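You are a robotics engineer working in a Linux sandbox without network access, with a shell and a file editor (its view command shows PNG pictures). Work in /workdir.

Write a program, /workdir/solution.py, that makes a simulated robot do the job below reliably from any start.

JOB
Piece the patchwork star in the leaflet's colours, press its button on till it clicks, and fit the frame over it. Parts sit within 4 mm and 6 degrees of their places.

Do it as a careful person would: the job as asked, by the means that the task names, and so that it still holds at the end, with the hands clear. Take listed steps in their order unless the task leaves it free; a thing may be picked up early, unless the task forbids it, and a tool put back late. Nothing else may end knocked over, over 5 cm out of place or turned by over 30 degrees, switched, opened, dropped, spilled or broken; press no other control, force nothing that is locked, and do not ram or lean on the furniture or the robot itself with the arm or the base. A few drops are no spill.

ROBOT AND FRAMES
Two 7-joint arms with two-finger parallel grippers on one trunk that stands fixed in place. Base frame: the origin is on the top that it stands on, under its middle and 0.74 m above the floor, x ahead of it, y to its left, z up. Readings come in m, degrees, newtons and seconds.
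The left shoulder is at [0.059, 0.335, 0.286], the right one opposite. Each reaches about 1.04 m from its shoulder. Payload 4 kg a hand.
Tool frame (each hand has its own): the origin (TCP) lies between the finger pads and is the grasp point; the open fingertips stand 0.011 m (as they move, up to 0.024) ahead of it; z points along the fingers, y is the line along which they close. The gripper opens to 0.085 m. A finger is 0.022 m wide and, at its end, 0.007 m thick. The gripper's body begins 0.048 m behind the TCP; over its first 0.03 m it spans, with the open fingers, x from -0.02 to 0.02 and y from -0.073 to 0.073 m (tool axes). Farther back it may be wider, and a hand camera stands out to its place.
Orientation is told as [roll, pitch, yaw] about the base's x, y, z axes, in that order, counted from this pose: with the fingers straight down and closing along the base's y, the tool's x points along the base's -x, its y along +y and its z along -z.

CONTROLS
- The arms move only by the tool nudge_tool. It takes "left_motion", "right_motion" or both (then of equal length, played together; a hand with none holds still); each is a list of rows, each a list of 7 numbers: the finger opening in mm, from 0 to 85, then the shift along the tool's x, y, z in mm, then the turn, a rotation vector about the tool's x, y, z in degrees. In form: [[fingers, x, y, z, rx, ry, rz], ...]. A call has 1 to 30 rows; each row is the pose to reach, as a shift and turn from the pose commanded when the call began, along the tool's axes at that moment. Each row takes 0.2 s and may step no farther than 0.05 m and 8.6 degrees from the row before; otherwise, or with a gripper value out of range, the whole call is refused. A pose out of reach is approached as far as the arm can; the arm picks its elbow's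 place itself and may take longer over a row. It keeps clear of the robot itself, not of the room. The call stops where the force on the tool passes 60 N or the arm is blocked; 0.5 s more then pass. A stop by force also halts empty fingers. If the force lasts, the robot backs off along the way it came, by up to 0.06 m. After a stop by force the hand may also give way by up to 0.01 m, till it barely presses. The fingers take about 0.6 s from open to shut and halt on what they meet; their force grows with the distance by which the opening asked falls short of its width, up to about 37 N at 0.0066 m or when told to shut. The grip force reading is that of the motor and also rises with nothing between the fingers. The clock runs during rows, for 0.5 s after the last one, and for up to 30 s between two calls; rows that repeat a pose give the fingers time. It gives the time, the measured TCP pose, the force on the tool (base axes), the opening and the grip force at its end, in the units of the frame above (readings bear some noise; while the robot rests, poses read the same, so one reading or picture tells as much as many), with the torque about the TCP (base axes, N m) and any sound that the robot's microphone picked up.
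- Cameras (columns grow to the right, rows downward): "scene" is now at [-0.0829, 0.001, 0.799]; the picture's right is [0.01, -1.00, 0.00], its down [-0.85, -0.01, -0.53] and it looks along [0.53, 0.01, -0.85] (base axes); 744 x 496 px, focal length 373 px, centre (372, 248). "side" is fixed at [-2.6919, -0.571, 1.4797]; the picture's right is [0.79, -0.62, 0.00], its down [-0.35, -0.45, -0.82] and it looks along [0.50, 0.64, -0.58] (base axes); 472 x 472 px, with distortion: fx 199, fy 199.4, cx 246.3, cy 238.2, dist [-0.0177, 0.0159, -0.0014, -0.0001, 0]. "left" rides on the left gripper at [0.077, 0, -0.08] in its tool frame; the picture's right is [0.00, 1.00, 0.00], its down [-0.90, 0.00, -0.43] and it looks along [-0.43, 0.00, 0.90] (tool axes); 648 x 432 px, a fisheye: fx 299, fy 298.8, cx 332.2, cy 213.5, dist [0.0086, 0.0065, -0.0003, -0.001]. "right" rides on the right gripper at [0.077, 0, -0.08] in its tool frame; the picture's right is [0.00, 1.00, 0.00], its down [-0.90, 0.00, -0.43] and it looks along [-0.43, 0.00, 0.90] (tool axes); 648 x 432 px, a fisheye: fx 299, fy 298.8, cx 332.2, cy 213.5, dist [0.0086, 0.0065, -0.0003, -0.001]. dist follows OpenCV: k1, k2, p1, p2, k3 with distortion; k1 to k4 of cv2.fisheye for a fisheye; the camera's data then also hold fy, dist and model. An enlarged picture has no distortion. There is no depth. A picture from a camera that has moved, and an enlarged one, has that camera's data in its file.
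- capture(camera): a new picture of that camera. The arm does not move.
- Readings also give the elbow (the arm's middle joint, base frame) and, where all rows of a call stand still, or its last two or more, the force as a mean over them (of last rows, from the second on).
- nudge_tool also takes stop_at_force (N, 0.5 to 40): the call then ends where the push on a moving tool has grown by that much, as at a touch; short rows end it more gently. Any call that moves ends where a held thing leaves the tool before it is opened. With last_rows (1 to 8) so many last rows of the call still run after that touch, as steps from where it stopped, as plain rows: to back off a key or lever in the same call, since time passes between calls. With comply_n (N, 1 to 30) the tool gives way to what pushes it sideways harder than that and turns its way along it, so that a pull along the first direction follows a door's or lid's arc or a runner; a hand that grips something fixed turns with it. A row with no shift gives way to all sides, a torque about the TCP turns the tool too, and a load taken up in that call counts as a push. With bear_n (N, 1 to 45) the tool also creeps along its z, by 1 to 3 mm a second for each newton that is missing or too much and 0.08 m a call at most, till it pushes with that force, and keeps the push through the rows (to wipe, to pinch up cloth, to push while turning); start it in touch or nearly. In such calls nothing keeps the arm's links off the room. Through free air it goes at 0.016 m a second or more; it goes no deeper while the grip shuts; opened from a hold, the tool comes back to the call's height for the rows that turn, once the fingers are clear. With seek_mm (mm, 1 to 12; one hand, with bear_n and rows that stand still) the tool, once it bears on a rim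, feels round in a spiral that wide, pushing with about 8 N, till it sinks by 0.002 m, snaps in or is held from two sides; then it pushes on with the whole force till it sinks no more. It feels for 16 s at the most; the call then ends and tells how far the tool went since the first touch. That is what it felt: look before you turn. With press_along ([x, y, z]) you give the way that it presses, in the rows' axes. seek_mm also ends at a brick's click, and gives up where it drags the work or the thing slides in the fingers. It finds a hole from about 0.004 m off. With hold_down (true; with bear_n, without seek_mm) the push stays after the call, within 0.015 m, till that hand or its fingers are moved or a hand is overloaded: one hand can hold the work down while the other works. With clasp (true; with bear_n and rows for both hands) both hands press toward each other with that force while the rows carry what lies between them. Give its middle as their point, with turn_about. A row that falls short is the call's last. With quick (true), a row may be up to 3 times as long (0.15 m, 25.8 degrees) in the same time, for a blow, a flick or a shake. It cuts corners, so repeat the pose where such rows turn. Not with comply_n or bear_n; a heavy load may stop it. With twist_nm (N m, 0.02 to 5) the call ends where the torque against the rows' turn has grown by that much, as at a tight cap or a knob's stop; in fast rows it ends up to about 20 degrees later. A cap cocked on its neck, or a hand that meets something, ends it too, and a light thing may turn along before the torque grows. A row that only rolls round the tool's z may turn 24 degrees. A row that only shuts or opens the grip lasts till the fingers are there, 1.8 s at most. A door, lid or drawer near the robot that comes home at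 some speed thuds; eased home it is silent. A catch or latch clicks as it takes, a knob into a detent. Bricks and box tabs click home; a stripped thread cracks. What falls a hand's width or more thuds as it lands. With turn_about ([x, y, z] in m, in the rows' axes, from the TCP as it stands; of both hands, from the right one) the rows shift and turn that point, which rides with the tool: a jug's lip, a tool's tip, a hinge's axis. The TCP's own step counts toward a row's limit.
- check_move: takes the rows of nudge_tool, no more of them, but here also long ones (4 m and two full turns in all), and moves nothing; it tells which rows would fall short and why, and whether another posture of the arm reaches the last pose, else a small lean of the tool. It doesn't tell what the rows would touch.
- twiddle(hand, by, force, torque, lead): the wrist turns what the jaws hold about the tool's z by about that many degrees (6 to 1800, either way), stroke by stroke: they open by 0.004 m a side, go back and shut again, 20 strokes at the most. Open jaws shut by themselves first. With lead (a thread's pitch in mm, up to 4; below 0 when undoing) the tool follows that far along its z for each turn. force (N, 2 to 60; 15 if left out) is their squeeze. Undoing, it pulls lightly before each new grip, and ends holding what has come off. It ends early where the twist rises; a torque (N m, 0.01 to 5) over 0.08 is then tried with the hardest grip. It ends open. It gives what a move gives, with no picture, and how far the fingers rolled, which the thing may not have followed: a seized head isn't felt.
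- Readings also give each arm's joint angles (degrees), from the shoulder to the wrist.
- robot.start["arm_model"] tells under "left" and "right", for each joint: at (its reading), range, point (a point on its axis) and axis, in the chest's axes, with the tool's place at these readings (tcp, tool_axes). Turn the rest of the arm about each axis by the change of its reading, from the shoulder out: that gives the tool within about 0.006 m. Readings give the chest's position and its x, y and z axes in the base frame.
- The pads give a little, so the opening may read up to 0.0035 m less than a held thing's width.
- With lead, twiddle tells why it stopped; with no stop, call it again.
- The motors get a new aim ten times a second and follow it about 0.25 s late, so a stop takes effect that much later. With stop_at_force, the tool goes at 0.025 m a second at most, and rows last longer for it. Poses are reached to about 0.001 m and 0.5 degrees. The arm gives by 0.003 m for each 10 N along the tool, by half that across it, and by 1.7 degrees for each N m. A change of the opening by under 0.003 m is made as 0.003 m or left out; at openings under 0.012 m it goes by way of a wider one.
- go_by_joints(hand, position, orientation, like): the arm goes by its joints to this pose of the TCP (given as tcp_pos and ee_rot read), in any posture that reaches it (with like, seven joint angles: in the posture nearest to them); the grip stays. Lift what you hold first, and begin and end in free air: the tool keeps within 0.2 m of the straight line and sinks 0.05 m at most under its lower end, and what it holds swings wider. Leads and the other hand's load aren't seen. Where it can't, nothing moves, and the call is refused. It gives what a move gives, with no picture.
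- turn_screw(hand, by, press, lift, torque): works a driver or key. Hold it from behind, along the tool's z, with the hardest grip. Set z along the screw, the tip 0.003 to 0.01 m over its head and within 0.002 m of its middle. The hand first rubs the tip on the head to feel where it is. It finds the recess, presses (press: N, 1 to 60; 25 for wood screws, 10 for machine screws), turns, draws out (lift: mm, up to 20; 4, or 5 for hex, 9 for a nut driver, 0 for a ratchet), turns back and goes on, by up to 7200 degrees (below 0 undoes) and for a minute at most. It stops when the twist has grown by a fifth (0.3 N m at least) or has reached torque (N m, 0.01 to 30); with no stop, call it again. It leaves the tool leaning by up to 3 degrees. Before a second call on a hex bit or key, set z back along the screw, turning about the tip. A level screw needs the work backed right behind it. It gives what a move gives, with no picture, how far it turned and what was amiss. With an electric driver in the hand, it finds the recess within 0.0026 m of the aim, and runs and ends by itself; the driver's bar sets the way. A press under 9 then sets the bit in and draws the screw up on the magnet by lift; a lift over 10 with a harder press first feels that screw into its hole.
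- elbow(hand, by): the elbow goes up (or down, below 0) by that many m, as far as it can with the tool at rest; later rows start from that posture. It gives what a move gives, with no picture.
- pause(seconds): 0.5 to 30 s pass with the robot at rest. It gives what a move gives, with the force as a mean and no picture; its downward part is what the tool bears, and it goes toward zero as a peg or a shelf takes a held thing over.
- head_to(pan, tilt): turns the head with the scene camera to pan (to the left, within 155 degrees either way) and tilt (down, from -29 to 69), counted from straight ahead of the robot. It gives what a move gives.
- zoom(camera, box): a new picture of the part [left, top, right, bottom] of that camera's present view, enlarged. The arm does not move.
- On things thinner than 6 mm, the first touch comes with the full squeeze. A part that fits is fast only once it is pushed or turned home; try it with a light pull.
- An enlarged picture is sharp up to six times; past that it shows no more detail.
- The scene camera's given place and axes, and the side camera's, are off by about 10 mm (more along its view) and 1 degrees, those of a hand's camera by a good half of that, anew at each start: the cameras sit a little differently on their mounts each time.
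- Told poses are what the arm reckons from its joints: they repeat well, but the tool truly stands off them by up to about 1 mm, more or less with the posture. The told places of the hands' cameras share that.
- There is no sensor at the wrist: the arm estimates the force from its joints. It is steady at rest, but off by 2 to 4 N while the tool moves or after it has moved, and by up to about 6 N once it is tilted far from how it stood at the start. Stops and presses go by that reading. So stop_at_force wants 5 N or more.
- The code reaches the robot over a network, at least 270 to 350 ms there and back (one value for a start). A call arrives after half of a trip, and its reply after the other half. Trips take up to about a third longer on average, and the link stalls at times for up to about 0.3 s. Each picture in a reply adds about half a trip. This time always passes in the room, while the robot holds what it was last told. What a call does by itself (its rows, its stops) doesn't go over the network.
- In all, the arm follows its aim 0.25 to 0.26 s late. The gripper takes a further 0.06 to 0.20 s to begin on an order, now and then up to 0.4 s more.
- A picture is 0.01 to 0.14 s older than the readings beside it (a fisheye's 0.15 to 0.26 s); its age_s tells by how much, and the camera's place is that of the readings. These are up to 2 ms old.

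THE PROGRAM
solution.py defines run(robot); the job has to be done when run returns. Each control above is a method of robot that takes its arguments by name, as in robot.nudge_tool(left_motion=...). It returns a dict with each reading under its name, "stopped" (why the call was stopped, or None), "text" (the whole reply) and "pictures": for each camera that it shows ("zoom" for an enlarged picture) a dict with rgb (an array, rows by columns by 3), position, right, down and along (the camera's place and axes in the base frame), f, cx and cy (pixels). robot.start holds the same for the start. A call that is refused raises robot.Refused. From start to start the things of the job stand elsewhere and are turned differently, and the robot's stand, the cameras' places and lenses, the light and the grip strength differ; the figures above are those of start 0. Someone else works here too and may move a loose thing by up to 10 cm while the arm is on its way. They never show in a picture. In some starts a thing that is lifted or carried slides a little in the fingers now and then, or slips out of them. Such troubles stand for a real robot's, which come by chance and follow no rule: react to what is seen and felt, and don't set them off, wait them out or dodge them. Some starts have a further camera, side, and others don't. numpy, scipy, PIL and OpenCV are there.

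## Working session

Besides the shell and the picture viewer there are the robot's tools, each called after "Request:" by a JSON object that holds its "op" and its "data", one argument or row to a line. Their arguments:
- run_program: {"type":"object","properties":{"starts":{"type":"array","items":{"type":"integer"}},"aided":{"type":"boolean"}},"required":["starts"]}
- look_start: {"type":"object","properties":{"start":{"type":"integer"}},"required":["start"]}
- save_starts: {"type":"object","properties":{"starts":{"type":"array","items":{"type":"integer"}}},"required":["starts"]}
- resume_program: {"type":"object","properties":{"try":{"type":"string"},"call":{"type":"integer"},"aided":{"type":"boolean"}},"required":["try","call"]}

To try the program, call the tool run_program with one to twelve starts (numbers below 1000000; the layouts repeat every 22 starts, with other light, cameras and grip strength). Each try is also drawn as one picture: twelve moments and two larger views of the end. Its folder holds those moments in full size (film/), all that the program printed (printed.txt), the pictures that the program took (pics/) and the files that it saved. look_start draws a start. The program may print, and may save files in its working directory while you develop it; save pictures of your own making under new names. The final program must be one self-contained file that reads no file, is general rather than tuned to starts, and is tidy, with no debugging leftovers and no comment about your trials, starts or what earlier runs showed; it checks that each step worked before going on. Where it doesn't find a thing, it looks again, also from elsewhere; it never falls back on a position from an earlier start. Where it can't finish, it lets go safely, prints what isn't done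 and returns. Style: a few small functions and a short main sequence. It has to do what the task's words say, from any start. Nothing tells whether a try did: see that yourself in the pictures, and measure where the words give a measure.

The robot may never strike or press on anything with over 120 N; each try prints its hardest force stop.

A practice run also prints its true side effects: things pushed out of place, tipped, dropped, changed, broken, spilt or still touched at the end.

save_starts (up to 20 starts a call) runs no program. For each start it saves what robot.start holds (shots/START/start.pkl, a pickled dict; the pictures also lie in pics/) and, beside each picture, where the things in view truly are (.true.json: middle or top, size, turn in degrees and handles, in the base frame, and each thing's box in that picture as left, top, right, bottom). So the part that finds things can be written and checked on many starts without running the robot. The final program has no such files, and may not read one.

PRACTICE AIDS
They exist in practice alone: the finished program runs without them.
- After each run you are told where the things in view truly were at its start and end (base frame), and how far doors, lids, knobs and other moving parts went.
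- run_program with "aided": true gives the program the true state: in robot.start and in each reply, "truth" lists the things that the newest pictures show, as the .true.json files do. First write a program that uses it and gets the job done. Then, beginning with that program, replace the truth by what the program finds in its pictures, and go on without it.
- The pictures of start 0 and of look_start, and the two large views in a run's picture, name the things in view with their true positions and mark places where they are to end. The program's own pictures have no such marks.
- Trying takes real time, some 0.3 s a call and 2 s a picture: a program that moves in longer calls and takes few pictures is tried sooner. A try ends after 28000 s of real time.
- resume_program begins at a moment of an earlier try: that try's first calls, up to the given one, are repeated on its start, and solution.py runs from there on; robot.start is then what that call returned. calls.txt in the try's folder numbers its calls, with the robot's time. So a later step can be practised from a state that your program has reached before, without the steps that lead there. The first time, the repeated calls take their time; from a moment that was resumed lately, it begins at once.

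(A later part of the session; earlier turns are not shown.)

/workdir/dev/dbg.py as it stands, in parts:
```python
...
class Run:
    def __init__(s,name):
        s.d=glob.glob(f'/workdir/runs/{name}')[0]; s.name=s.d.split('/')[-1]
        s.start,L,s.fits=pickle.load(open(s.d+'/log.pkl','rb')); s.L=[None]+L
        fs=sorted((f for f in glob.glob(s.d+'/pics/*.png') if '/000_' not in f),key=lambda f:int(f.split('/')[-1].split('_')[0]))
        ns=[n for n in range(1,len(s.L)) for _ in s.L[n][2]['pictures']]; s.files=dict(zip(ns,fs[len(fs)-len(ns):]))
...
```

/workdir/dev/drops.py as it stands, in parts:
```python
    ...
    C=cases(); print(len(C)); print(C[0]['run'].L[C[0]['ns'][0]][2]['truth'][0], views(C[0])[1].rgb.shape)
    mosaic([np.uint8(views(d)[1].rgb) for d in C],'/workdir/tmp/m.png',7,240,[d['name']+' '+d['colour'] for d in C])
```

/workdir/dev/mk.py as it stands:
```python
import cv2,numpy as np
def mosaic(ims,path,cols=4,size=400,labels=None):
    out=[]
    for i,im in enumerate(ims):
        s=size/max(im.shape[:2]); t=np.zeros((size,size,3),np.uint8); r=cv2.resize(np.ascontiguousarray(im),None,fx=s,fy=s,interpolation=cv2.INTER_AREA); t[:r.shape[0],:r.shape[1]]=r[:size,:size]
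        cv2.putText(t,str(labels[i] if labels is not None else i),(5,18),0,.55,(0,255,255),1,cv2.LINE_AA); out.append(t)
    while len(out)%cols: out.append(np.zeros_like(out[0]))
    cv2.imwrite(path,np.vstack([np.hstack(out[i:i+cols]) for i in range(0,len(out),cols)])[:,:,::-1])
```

Request:
{"op": "run_program", "data": {
  "starts": [1,2,3,5]
}}

```text
start 1: the program ran to its end; ended at 3529 s after 1622 calls; force stops 0; side effects: none; picture: runs/020_start1/film.png
truly, at the start (base frame, m): cream square patch middle [0.127, -0.12, 0.019], turned 45.0 degrees; cream square patch middle [0.184, -0.064, 0.019], turned 45.0 degrees; cream square patch middle [0.24, -0.007, 0.019], turned 45.0 degrees; cream square patch middle [0.297, 0.049, 0.019], turned 45.0 degrees; pink triangle patch middle [0.715, 0.104, 0.019], turned 45.0 degrees; pink triangle patch middle [0.763, 0.152, 0.019], turned 45.0 degrees; pink triangle patch middle [0.811, 0.2, 0.019], turned 45.0 degrees; pink triangle patch middle [0.859, 0.248, 0.019], turned 45.0 degrees; red diamond patch middle [0.35, -0.227, 0.019], turned 135.0 degrees; blue diamond patch middle [0.209, -0.187, 0.019], turned 135.0 degrees; orange diamond patch middle [0.361, -0.035, 0.019], turned 135.0 degrees; green diamond patch middle [0.401, -0.176, 0.019], turned 135.0 degrees; red diamond patch middle [0.31, -0.086, 0.019], turned 135.0 degrees; blue diamond patch middle [0.452, -0.125, 0.019], turned 135.0 degrees; orange diamond patch middle [0.299, -0.278, 0.019], turned 135.0 degrees; green diamond patch middle [0.26, -0.136, 0.019], turned 135.0 degrees
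truly, at the end (base frame, m): cream square patch middle [0.562, 0.088, 0.031], turned 136.0 degrees; cream square patch middle [0.478, 0.002, 0.031], turned 46.0 degrees; cream square patch middle [0.391, 0.089, 0.031], turned 45.0 degrees; cream square patch middle [0.478, 0.173, 0.031], turned 45.0 degrees; pink triangle patch middle [0.524, 0.135, 0.031], turned 45.0 degrees; pink triangle patch middle [0.297, 0.054, 0.026], turned -64.0 degrees; pink triangle patch middle [0.811, 0.2, 0.019], turned 45.0 degrees; pink triangle patch middle [0.859, 0.248, 0.019], turned 45.0 degrees; red diamond patch middle [0.35, -0.227, 0.019], turned 135.0 degrees; blue diamond patch middle [0.209, -0.187, 0.019], turned 135.0 degrees; orange diamond patch middle [0.361, -0.035, 0.019], turned 135.0 degrees; green diamond patch middle [0.401, -0.176, 0.019], turned 135.0 degrees; red diamond patch middle [0.31, -0.086, 0.019], turned 135.0 degrees; blue diamond patch middle [0.452, -0.125, 0.019], turned 135.0 degrees; orange diamond patch middle [0.299, -0.278, 0.019], turned 135.0 degrees; green diamond patch middle [0.26, -0.136, 0.019], turned 135.0 degrees
#115 DROP pink triangle
#282 the pink triangle will not sit in its place
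#449 the pink triangle will not sit in its place
#616 the pink triangle will not sit in its place
#783 the pink triangle will not sit in its place
#950 the pink triangle will not sit in its place
#1117 the pink triangle will not sit in its place
#1284 the pink triangle will not sit in its place
#1451 the pink triangle will not sit in its place
#1618 the pink triangle will not sit in its place
#1622 Not done: pink triangle, pink triangle, pink triangle, red diamond, blue diamond, orange diamond, green diamon {'slide': 3, 'let_go': 10, 'hunt': 9, 'examine': 81} | real 4239 cpu 787

start 2: the program ran to its end; ended at 1354 s after 641 calls; force stops 0; side effects: none; picture: runs/020_start2/film.png
truly, at the start (base frame, m): cream square patch middle [0.425, -0.345, 0.019], turned 90.0 degrees; cream square patch middle [0.425, -0.265, 0.019], turned 90.0 degrees; cream square patch middle [0.425, -0.185, 0.019], turned 90.0 degrees; cream square patch middle [0.425, -0.105, 0.019], turned 90.0 degrees; pink triangle patch middle [0.682, 0.229, 0.019], turned 90.0 degrees; pink triangle patch middle [0.682, 0.297, 0.019], turned 90.0 degrees; pink triangle patch middle [0.682, 0.365, 0.019], turned 90.0 degrees; pink triangle patch middle [0.682, 0.433, 0.019], turned 90.0 degrees; red diamond patch middle [0.658, -0.263, 0.019], turned 180.0 degrees; blue diamond patch middle [0.53, -0.335, 0.019], turned 180.0 degrees; orange diamond patch middle [0.53, -0.119, 0.019], turned 180.0 degrees; green diamond patch middle [0.658, -0.191, 0.019], turned 180.0 degrees; red diamond patch middle [0.53, -0.191, 0.019], turned 180.0 degrees; blue diamond patch middle [0.658, -0.119, 0.019], turned 180.0 degrees; orange diamond patch middle [0.658, -0.335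, 0.019], turned 180.0 degrees; green diamond patch middle [0.53, -0.263, 0.019], turned 180.0 degrees
truly, at the end (base frame, m): cream square patch middle [0.585, 0.111, 0.031], turned 90.0 degrees; cream square patch middle [0.586, -0.01, 0.031], turned 0.0 degrees; cream square patch middle [0.464, -0.01, 0.031], turned 90.0 degrees; cream square patch middle [0.464, 0.11, 0.031], turned 90.0 degrees; pink triangle patch middle [0.457, 0.051, 0.031], turned -180.0 degrees; pink triangle patch middle [0.524, 0.119, 0.031], turned 90.0 degrees; pink triangle patch middle [0.526, -0.018, 0.031], turned -90.0 degrees; pink triangle patch middle [0.593, 0.05, 0.031], turned 0.0 degrees; red diamond patch middle [0.543, 0.007, 0.031], turned -68.0 degrees; blue diamond patch middle [0.568, 0.033, 0.031], turned 157.0 degrees; orange diamond patch middle [0.481, 0.032, 0.031], turned -158.0 degrees; green diamond patch middle [0.508, 0.008, 0.031], turned -113.0 degrees; red diamond patch middle [0.506, 0.093, 0.031], turned 113.0 degrees; blue diamond patch middle [0.483, 0.068, 0.031], turned 158.0 degrees; orange diamond patch middle [0.568, 0.068, 0.031], turned -157.0 degrees; green diamond patch middle [0.543, 0.093, 0.031], turned -113.0 degrees
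#53 DROP cream square
#83 the cream square sits badly in the fingers
#142 DROP pink triangle
#360 DROP green diamond
#422 DROP brass button
#495 the button has not clicked
#532 a brass button is not to be seen
#567 a brass button is not to be seen
#602 a brass button is not to be seen
#637 a brass button is not to be seen
#641 Not done: brass button, brown frame {'let_go': 10, 'hunt': 8, 'examine': 17, 'slide': 2} | real 1978 cpu 258

start 3: the program ran to its end; ended at 811 s after 435 calls; force stops 0; side effects: none; picture: runs/020_start3/film.png
truly, at the start (base frame, m): cream square patch middle [0.127, -0.12, 0.019], turned 45.0 degrees; cream square patch middle [0.184, -0.064, 0.019], turned 45.0 degrees; cream square patch middle [0.24, -0.007, 0.019], turned 45.0 degrees; cream square patch middle [0.297, 0.049, 0.019], turned 45.0 degrees; pink triangle patch middle [0.715, 0.104, 0.019], turned 45.0 degrees; pink triangle patch middle [0.763, 0.152, 0.019], turned 45.0 degrees; pink triangle patch middle [0.811, 0.2, 0.019], turned 45.0 degrees; pink triangle patch middle [0.859, 0.248, 0.019], turned 45.0 degrees; red diamond patch middle [0.35, -0.227, 0.019], turned 135.0 degrees; blue diamond patch middle [0.209, -0.187, 0.019], turned 135.0 degrees; orange diamond patch middle [0.361, -0.035, 0.019], turned 135.0 degrees; green diamond patch middle [0.401, -0.176, 0.019], turned 135.0 degrees; red diamond patch middle [0.31, -0.086, 0.019], turned 135.0 degrees; blue diamond patch middle [0.452, -0.125, 0.019], turned 135.0 degrees; orange diamond patch middle [0.299, -0.278, 0.019], turned 135.0 degrees; green diamond patch middle [0.26, -0.136, 0.019], turned 135.0 degrees
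truly, at the end (base frame, m): cream square patch middle [0.562, 0.088, 0.031], turned 135.0 degrees; cream square patch middle [0.478, 0.003, 0.031], turned 46.0 degrees; cream square patch middle [0.391, 0.089, 0.031], turned 45.0 degrees; cream square patch middle [0.476, 0.174, 0.031], turned 45.0 degrees; pink triangle patch middle [0.526, 0.136, 0.031], turned 45.0 degrees; pink triangle patch middle [0.428, 0.136, 0.031], turned 135.0 degrees; pink triangle patch middle [0.43, 0.041, 0.031], turned -135.0 degrees; pink triangle patch middle [0.526, 0.041, 0.031], turned -47.0 degrees; red diamond patch middle [0.459, 0.047, 0.031], turned 67.0 degrees; blue diamond patch middle [0.495, 0.046, 0.031], turned 112.0 degrees; orange diamond patch middle [0.435, 0.106, 0.031], turned 157.0 degrees; green diamond patch middle [0.434, 0.071, 0.031], turned -158.0 degrees; red diamond patch middle [0.494, 0.131, 0.031], turned -113.0 degrees; blue diamond patch middle [0.459, 0.131, 0.031], turned 113.0 degrees; orange diamond patch middle [0.52, 0.071, 0.031], turned 157.0 degrees; green diamond patch middle [0.519, 0.107, 0.031], turned -158.0 degrees
#40 DROP cream square
#257 DROP blue diamond
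#323 DROP green diamond
#398 DROP brown frame {'let_go': 4, 'slide': 9, 'hunt': 2, 'examine': 2} | real 1347 cpu 135

start 5: the program ran to its end; ended at 1016 s after 510 calls; force stops 1, the hardest at 81 N; side effects: none; picture: runs/020_start5/film.png
truly, at the start (base frame, m): cream square patch middle [0.127, -0.12, 0.019], turned 45.0 degrees; cream square patch middle [0.184, -0.064, 0.019], turned 45.0 degrees; cream square patch middle [0.24, -0.007, 0.019], turned 45.0 degrees; cream square patch middle [0.297, 0.049, 0.019], turned 45.0 degrees; pink triangle patch middle [0.715, 0.104, 0.019], turned 45.0 degrees; pink triangle patch middle [0.763, 0.152, 0.019], turned 45.0 degrees; pink triangle patch middle [0.811, 0.2, 0.019], turned 45.0 degrees; pink triangle patch middle [0.859, 0.248, 0.019], turned 45.0 degrees; red diamond patch middle [0.35, -0.227, 0.019], turned 135.0 degrees; blue diamond patch middle [0.209, -0.187, 0.019], turned 135.0 degrees; orange diamond patch middle [0.361, -0.035, 0.019], turned 135.0 degrees; green diamond patch middle [0.401, -0.176, 0.019], turned 135.0 degrees; red diamond patch middle [0.31, -0.086, 0.019], turned 135.0 degrees; blue diamond patch middle [0.452, -0.125, 0.019], turned 135.0 degrees; orange diamond patch middle [0.299, -0.278, 0.019], turned 135.0 degrees; green diamond patch middle [0.26, -0.136, 0.019], turned 135.0 degrees
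truly, at the end (base frame, m): cream square patch middle [0.584, 0.057, 0.031], turned 135.0 degrees; cream square patch middle [0.502, -0.026, 0.031], turned 45.0 degrees; cream square patch middle [0.424, 0.054, 0.031], turned 56.0 degrees; cream square patch middle [0.499, 0.142, 0.031], turned -45.0 degrees; pink triangle patch middle [0.549, 0.102, 0.031], turned 45.0 degrees; pink triangle patch middle [0.451, 0.105, 0.031], turned 135.0 degrees; pink triangle patch middle [0.454, 0.007, 0.031], turned -131.0 degrees; pink triangle patch middle [0.545, 0.011, 0.031], turned -44.0 degrees; red diamond patch middle [0.287, -0.302, 0.019], turned 105.0 degrees; blue diamond patch middle [0.184, -0.216, 0.019], turned 114.0 degrees; orange diamond patch middle [0.376, -0.206, 0.038], turned -66.0 degrees; green diamond patch middle [0.316, -0.349, 0.019], turned 100.0 degrees; red diamond patch middle [0.519, 0.099, 0.031], turned -113.0 degrees; blue diamond patch middle [0.484, 0.099, 0.031], turned 112.0 degrees; orange diamond patch middle [0.265, -0.336, 0.016], turned 117.0 degrees; green diamond patch middle [0.218, -0.225, 0.019], turned 114.0 degrees
#27 DROP cream square
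#222 DROP orange diamond
#257 it found no way there; nothing moved
#290 stopped in row 3 (left hand): the force on the tool passed its limit at 81 N (the readings are from a
#339 it found no way there; nothing moved
#377 a orange diamond is not to be seen
#417 stopped in row 2 (left hand): the arm was blocked (hand on something outside); the commanded pose is 
#434 stopped in row 2 (left hand): the arm was blocked (hand on something outside); the commanded pose is 
#450 stopped in row 2 (left hand): the arm was blocked (hand on something outside); the commanded pose is 
#504 a green diamond is not to be seen
#508 Not done: orange diamond, green diamond, red diamond, blue diamond, orange diamond, green diamond, brass butto {'let_go': 10, 'hunt': 11, 'examine': 22, 'slide': 6} | real 2006 cpu 272
```

```bash
cd /workdir; ./show 020/5 249 262 q | cut -c1-210; ./show 020/5 286 292 q | cut -c1-210; echo; ./show 020/1 136 160 | grep -v check_p | cut -c1-150
```

```text
#249 t459.2 l n4 g85 [256.8 63.7 193.7] [0.0 10.1 134.6] F [-1.7 -1.0 -1.5] gap 85.1 q [43 5 -12 125 4 39 -13] OFF [0.2 0.5 0.2][-0.0 -0.1 -0.1]
#250 fit examine orange diamond s=0.73 [344.2 -20.2 29.6] yaw 111.6 tilt 180.0 d [-0.0 -0.3 1.2 -0.9 -1.6 0.1]
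   -> ('[344.2 -20.2 19.6]', 180)
#251 t467.8 l n6 g85 [432.6 133.5 188.5] [0.2 10.0 134.7] F [-3.2 -0.1 0.1] gap 85.1 q [20 17 -5 111 -2 42 21] OFF [0.4 0.4 -0.2][-0.1 0.1 -0.1]
#252 fit check_patches wooden tray s=0.80 [475.9 89.1 20.9] yaw 44.8 tilt 0.0 d [-0.0 -0.1 0.0 0.0 0.0 0.0]
#252 fit check_patches cream square s=0.78 [475.9 174.7 20.9] yaw 44.6 tilt 0.0 d [0.0 0.6 0.0 0.0 0.0 -0.2]
#252 fit check_patches cream square s=0.57 [391.8 91.1 20.9] yaw 134.4 tilt 0.0 d [0.4 -2.0 0.0 0.0 0.0 -0.4]
#252 fit check_patches cream square s=0.55 [475.5 2.4 20.9] yaw -135.0 tilt 0.0 d [1.0 0.9 0.0 0.0 0.0 0.2]
#252 fit check_patches cream square s=0.69 [561.8 89.0 20.9] yaw -45.4 tilt 0.0 d [0.2 0.6 0.0 0.0 0.0 -0.2]
#252 fit check_patches pink triangle s=0.63 [523.7 136.7 20.9] yaw 44.3 tilt 0.0 d [-0.3 0.1 0.0 0.0 0.0 -0.4]
#252 fit check_patches pink triangle s=0.69 [427.3 136.5 20.9] yaw 134.3 tilt 0.0 d [0.2 1.1 0.0 0.0 0.0 -0.4]
#252 fit check_patches pink triangle s=0.52 [428.4 42.6 20.9] yaw -136.2 tilt 0.0 d [-1.3 -0.5 0.0 0.0 0.0 -1.0]
#252 fit check_patches pink triangle s=0.54 [523.6 39.4 20.9] yaw -45.2 tilt 0.0 d [1.0 -1.1 0.0 0.0 0.0 -0.0]
#252 fit check_patches red diamond s=0.84 [492.6 130.9 20.9] yaw 67.1 tilt 0.0 d [-1.2 0.8 0.0 0.0 0.0 -0.2]
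#252 fit check_patches blue diamond s=0.83 [456.8 131.9 20.9] yaw 111.2 tilt 0.0 d [0.7 1.4 0.0 0.0 0.0 -1.1]
#252 == install orange diamond
#252 == bring orange diamond
#253 t471.4 l n6 g50 [343.1 -19.4 93.8] [-0.2 4.1 133.8] F [-2.9 0.7 0.1] gap 50.4 q [48 32 -3 107 4 36 -8] OFF [0.1 -0.4 -0.1][0.0 -0.2 -0.3]
#254 t473.0 l n2 g50 [342.7 -19.7 65.1] [-0.2 4.1 134.3] F [-2.5 -0.4 0.2] gap 50.4 q [49 35 -3 108 4 31 -9] OFF [-0.3 -0.7 0.4][0.0 -0.2 0.2]
#255 t475.2 l n7 g50 [343.0 -18.9 44.7] [-0.2 4.0 134.3] F [-2.8 -0.3 1.3] gap 50.4 q [49 38 -2 109 4 28 -9] OFF [0.0 0.1 -0.0][0.1 -0.1 0.2]
#256 t477.3 l n2 g26 [343.1 -19.0 45.1] [-0.1 4.1 134.3] F [-2.7 -0.2 1.4] gap 34.4 q [49 37 -2 109 4 28 -9] OFF [0.1 -0.0 0.4][-0.1 -0.1 0.1]
#257 t481.9 l n18 g26 [436.4 472.6 369.0] [0.0 -0.2 -154.6] F [-3.3 0.5 0.9] gap 34.4 q [2 12 31 81 -6 87 2] OFF [1.3 0.7 -1.0][-0.1 0.2 -0.1]
>> Trouble: it found no way there; nothing moved
#257 == let_go
#258 t487.6 l n29 g26 [446.0 179.0 167.3] [-8.3 -28.8 121.6] F [-4.1 1.7 3.0] gap 34.4 q [38 38 6 86 15 78 21] stops so far: 1 stopped in row 22 (left hand): the arm was blocked (hand on something outside); the
#259 t489.0 l n2 g42 [446.4 183.0 167.8] [-8.5 -29.0 122.2] F [-4.6 2.4 1.9] gap 42.4 q [38 38 6 86 16 78 20] stops so far: 1 OFF [0.4 4.0 0.5][0.3 -0.0 0.5]
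#260 t490.4 l n3 g42 [444.1 181.6 225.3] [-8.5 -28.9 122.2] F [-3.5 1.9 0.4] gap 42.4 q [38 34 6 82 16 86 22] stops so far: 1 OFF [0.9 4.1 0.6][0.2 -0.1 0.5]
#261 t492.6 l n7 g85 [433.2 136.8 269.3] [-0.4 9.8 135.3] F [-3.1 -0.2 -1.5] gap 85.1 q [28 11 3 102 -4 57 22] stops so far: 1 OFF [0.9 3.8 0.6][0.4 -0.1 0.6]
#262 fit find_tray  whole s=0.37 [468.8 85.7 20.9] yaw 44.5 tilt 0.0 d [-7.4 2.6 0.0 0.0 0.0 -0.2]
#262 fit tray_in wooden tray s=0.64 [496.6 57.6 20.9] yaw 44.5 tilt 0.0 d [0.1 -1.6 0.0 0.0 0.0 -0.5]
#262 == survey
#286 fit examine orange diamond s=0.49 [432.9 221.7 29.6] yaw 118.3 tilt 179.8 d [-0.9 -0.5 2.7 0.6 4.2 -0.1]
   -> ('[432.8 221.7 19.6]', 180)
#287 t551.8 l n6 g85 [460.5 103.8 196.8] [3.5 9.4 133.7] F [12.4 5.2 11.2] gap 85.1 q [23 22 -1 101 -8 49 26] stops so far: 1 OFF [0.0 0.0 0.0][0.0 -0.0 -0.0]
#288 t553.0 l n2 g85 [462.1 101.9 198.3] [2.7 9.8 136.3] F [28.0 10.5 21.4] gap 85.1 q [24 21 -1 102 -6 48 22] stops so far: 1 OFF [9.0 0.1 9.6][-1.8 2.0 1.3]
#289 fit check_patches wooden tray s=0.62 [496.7 56.7 20.9] yaw 45.0 tilt 0.0 d [-0.5 -0.8 0.0 0.0 0.0 0.5]
#289 fit check_patches cream square s=0.63 [496.9 143.5 20.9] yaw 45.0 tilt 0.0 d [1.2 0.9 0.0 0.0 0.0 0.0]
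#289 fit check_patches cream square s=0.17 [414.1 53.3 20.9] yaw 132.3 tilt 0.0 d [-4.3 0.5 0.0 0.0 0.0 -2.7]
#289 fit check_patches cream square s=0.62 [496.5 -27.4 20.9] yaw -133.7 tilt 0.0 d [-0.7 -1.0 0.0 0.0 0.0 1.3]
#289 fit check_patches cream square s=0.66 [581.6 58.2 20.9] yaw -45.0 tilt 0.0 d [-1.4 0.8 0.0 0.0 0.0 -0.0]
#289 fit check_patches pink triangle s=0.61 [543.9 107.4 20.9] yaw 44.9 tilt 0.0 d [1.4 2.5 0.0 0.0 0.0 -0.1]
#289 fit check_patches pink triangle s=0.34 [446.5 104.9 20.9] yaw 133.4 tilt 0.0 d [1.9 1.4 0.0 0.0 0.0 -1.6]
#289 fit check_patches pink triangle s=0.42 [447.6 8.4 20.9] yaw -134.9 tilt 0.0 d [1.2 -0.6 0.0 0.0 0.0 0.1]
#289 fit check_patches pink triangle s=0.57 [543.5 11.0 20.9] yaw -45.0 tilt 0.0 d [-2.3 0.8 0.0 0.0 0.0 -0.0]
#289 fit check_patches red diamond s=0.68 [513.8 101.3 20.9] yaw 66.8 tilt 0.0 d [1.6 1.3 0.0 0.0 0.0 -0.7]
#289 fit check_patches blue diamond s=0.66 [476.7 100.7 20.9] yaw 111.4 tilt 0.0 d [2.1 1.7 0.0 0.0 0.0 -1.1]
#289 == install cream square
#289 == install pink triangle
#289 == install pink triangle
#289 == install orange diamond
#289 == bring orange diamond
#290 t556.2 l n5 g50 [458.6 105.2 195.3] [7.7 10.3 137.2] F [1.1 -0.3 2.4] gap 72.8 q [18 22 -4 102 -12 49 28] stops so far: 2, the hardest at 81 N stopped in row 3 (left hand): the force on the tool passed its
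>> Trouble: stopped in row 3 (left hand): the force on the tool passed its limit at 81 N (the readings are from after the stop); the commanded pose is now the measured one
#290 == let_go
#291 t558.1 l n2 g81 [460.1 108.1 195.2] [6.6 10.0 137.5] F [-1.6 0.4 -1.0] gap 81.3 q [19 22 -3 102 -11 48 26] stops so far: 2, the hardest at 81 N OFF [1.5 2.9 -0.1][1.0 -0.5 0.5]
#292 t559.5 l n3 g81 [459.8 107.7 216.9] [4.7 10.1 137.5] F [-0.7 -0.1 -2.9] gap 80.8 q [21 19 -2 101 -8 51 23] stops so far: 2, the hardest at 81 N OFF [0.0 0.0 0.0][-0.0 0.0 -0.0]

#136 fit examine pink triangle s=0.67 [611.1 155.7 31.7] yaw -131.6 tilt 89.6 d [-1.5 1.9 -0.4 -0.5 -4.3 -1.1]
   -> ('[603.4 162.1 31.8]', 90)
#137 t255.8 l n5 g85 [433.9 132.2 188.4] [-0.2 10.1 134.8] F [1.7 2.0 -0.5] gap 84.7 OFF [0.0 0.2 -0.8][0.1 -0.2 -0.1]
#138 == install pink triangle
#138 == bring pink triangle
#139 t261.1 l n14 g36 [605.0 162.6 94.9] [-0.3 -1.8 -129.9] F [-0.5 1.4 -0.7] gap 36.4 OFF [1.0 0.1 -0.1][0.0 -0.1 0.0]
#140 t263.0 l n2 g36 [604.7 162.6 72.3] [-0.3 -1.8 -130.0] F [0.8 1.6 -1.7] gap 36.4 OFF [0.7 0.1 0.3][0.0 -0.1 -0.1]
#141 t265.2 l n7 g36 [604.0 162.4 51.6] [-0.4 -1.8 -130.0] F [-0.4 2.6 -0.7] gap 36.4 OFF [0.0 -0.2 -0.4][0.1 -0.0 -0.1]
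#142 t267.3 l n2 g12 [604.2 162.3 52.0] [-0.3 -1.8 -130.0] F [-0.5 2.6 -0.4] gap 20.4 OFF [0.2 -0.2 0.1][0.0 -0.1 -0.0]
#143 t271.7 l n18 g12 [269.8 16.0 140.7] [-44.9 0.0 169.8] F [3.6 1.7 -2.6] gap 20.4 OFF [-0.4 0.1 0.5][-0.1 0.0 -0.2]
#144 t273.1 l n3 g12 [270.0 16.3 86.7] [-44.9 0.0 169.9] F [3.7 1.1 -1.1] gap 20.4 OFF [-0.2 0.4 -0.5][-0.1 0.0 -0.1]
#145 t276.9 l n15 g12 [270.2 16.0 46.3] [-44.9 0.0 169.9] F [1.8 2.0 0.8] gap 20.4 OFF [0.0 0.1 0.6][-0.1 0.0 -0.1]
#146 t278.3 l n2 g28 [270.2 15.9 46.5] [-44.9 0.0 169.9] F [1.8 2.0 1.1] gap 28.9 OFF [0.0 0.0 0.8][-0.1 0.0 -0.1]
#147 t279.7 l n3 g28 [266.8 -1.3 107.0] [-44.9 0.1 169.9] F [2.6 1.0 -2.7] gap 28.9 OFF [-0.3 0.2 0.9][-0.1 -0.1 -0.1]
#148 t282.5 l n9 g85 [227.6 66.8 183.0] [0.1 10.0 134.9] F [2.5 1.1 -1.2] gap 85.3 OFF [-0.1 -0.0 0.1][-0.1 0.1 -0.1]
#149 fit measure pink triangle s=0.33 [268.0 57.2 9.4] yaw -90.0 tilt 0.0 d [-2.5 2.3 0.0 0.0 0.0 -0.0]
#149 == examine pink triangle
#150 t284.5 l n2 g85 [227.7 67.1 173.8] [0.1 9.9 134.9] F [1.2 0.2 -0.3] gap 85.3 OFF [0.0 0.3 0.2][0.0 0.1 -0.1]
#151 t286.1 l n4 g85 [184.7 -17.9 174.1] [0.0 9.9 134.9] F [1.1 2.8 -2.2] gap 85.3 OFF [-0.1 -0.3 0.4][0.1 0.0 -0.0]
#153 t288.4 l n5 g85 [312.2 110.4 174.1] [0.2 9.9 134.9] F [-0.5 -0.1 -1.6] gap 85.3 OFF [-0.1 0.9 0.4][-0.1 0.2 -0.1]
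#155 t290.5 l n4 g85 [186.1 109.0 174.4] [0.0 10.0 134.9] F [0.7 1.4 -1.3] gap 85.3 OFF [0.1 0.3 0.7][-0.0 -0.0 -0.0]
#156 fit examine pink triangle s=0.64 [266.6 26.6 26.6] yaw 92.7 tilt 89.4 d [-1.5 -4.2 -0.3 -0.1 -1.4 12.5]
   -> ('[267.1 36.6 26.7]', 89)
#156 == bring pink triangle
#157 t299.3 l n7 g36 [266.6 36.3 94.7] [-0.5 1.9 177.1] F [1.3 1.4 -0.8] gap 35.7 OFF [0.2 0.1 0.3][-0.1 0.0 -0.0]
#158 t301.2 l n2 g36 [265.8 36.1 66.9] [-0.5 1.9 177.0] F [0.0 1.4 0.8] gap 35.7 OFF [-0.6 -0.1 -0.0][-0.1 0.0 -0.1]
#159 t303.2 l n6 g36 [266.9 36.5 47.5] [-0.5 1.9 177.0] F [-0.1 2.3 1.2] gap 35.7 OFF [0.4 0.1 0.6][-0.1 0.0 -0.1]
#160 t305.3 l n2 g12 [266.9 36.5 47.6] [-0.5 1.9 177.0] F [-0.1 2.2 1.0] gap 20.1 OFF [0.3 0.1 0.5][-0.1 0.0 -0.1]
```

```bash
cd /workdir && ls runs/020_start5/film | head -20 | tr '\n' ' '; cat > dev/film.py <<'EOF'
from dbg import *
ims=[];lb=[]
for a in sys.argv[3:]:
    r,ns=a.split(':'); fs=sorted(glob.glob('/workdir/runs/'+r.replace('/','_start')+'/film/*'))
    for n in map(int,ns.split(',')): ims.append(cv2.imread(fs[n])[:,:,::-1]); lb.append(f'{r}:{n}')
mosaic(ims,'/workdir/tmp/m.png',int(sys.argv[1]),int(sys.argv[2]),lb)
EOF
./py film.py 3 520 020/5:4,6,9
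```

```text
00_0s.png 01_54s.png 02_79s.png 03_137s.png 04_194s.png 05_245s.png 06_341s.png 07_421s.png 08_583s.png 09_823s.png 10_914s.png 11_1016s.png 
```

View /workdir/tmp/m.png

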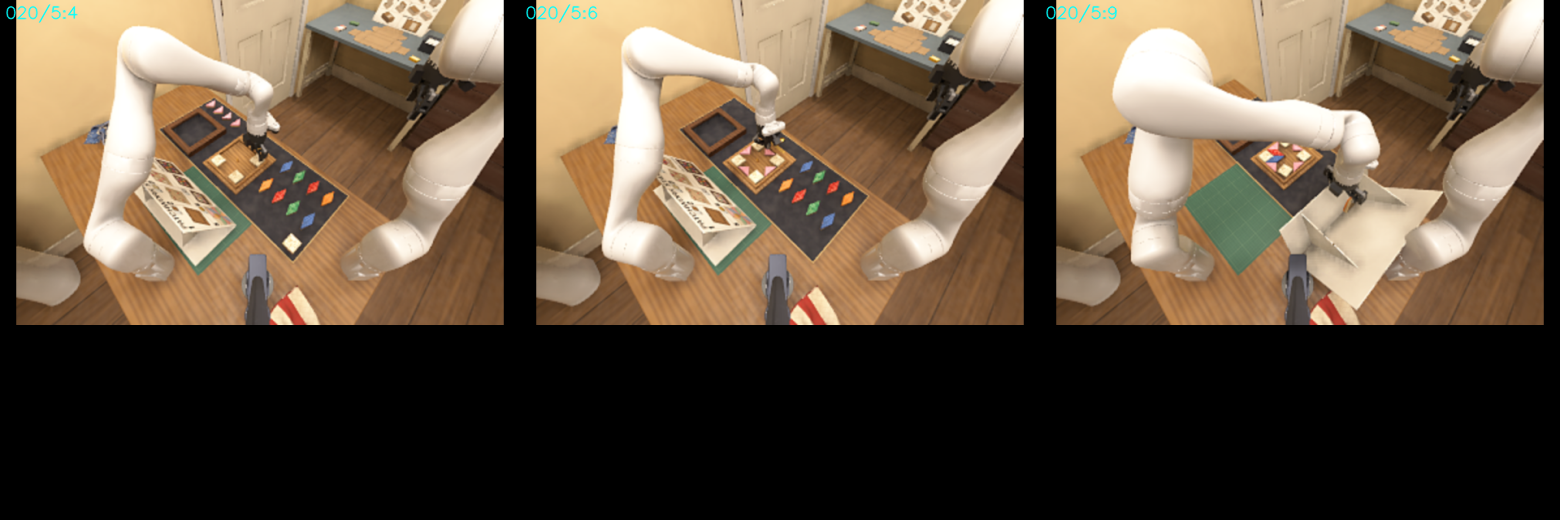

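```bash
cd /workdir && ls && cat mk.sh && wc -l src/*.py
```

```text
__pycache__
dev
mk.sh
pics
py
runs
shots
show
solution.py
src
start0
tmp
#!/bin/bash
# usage: mk.sh [extra files]; builds the dev solution.py (with recorder). "mk.sh clean" builds the final one.
cd /workdir
if [ "$1" = clean ]; then cat src/[a-z]_*.py > solution.py; else cat src/[a-z]_*.py "$@" dev/armmodel.py dev/footer.py > solution.py; fi
python3 -c "import solution" && wc -l solution.py
  243 src/a_models.py
  313 src/b_vision.py
  147 src/c_arm.py
  271 src/d_bench.py
  130 src/e_plan.py
  238 src/f_job.py
 1342 total
```

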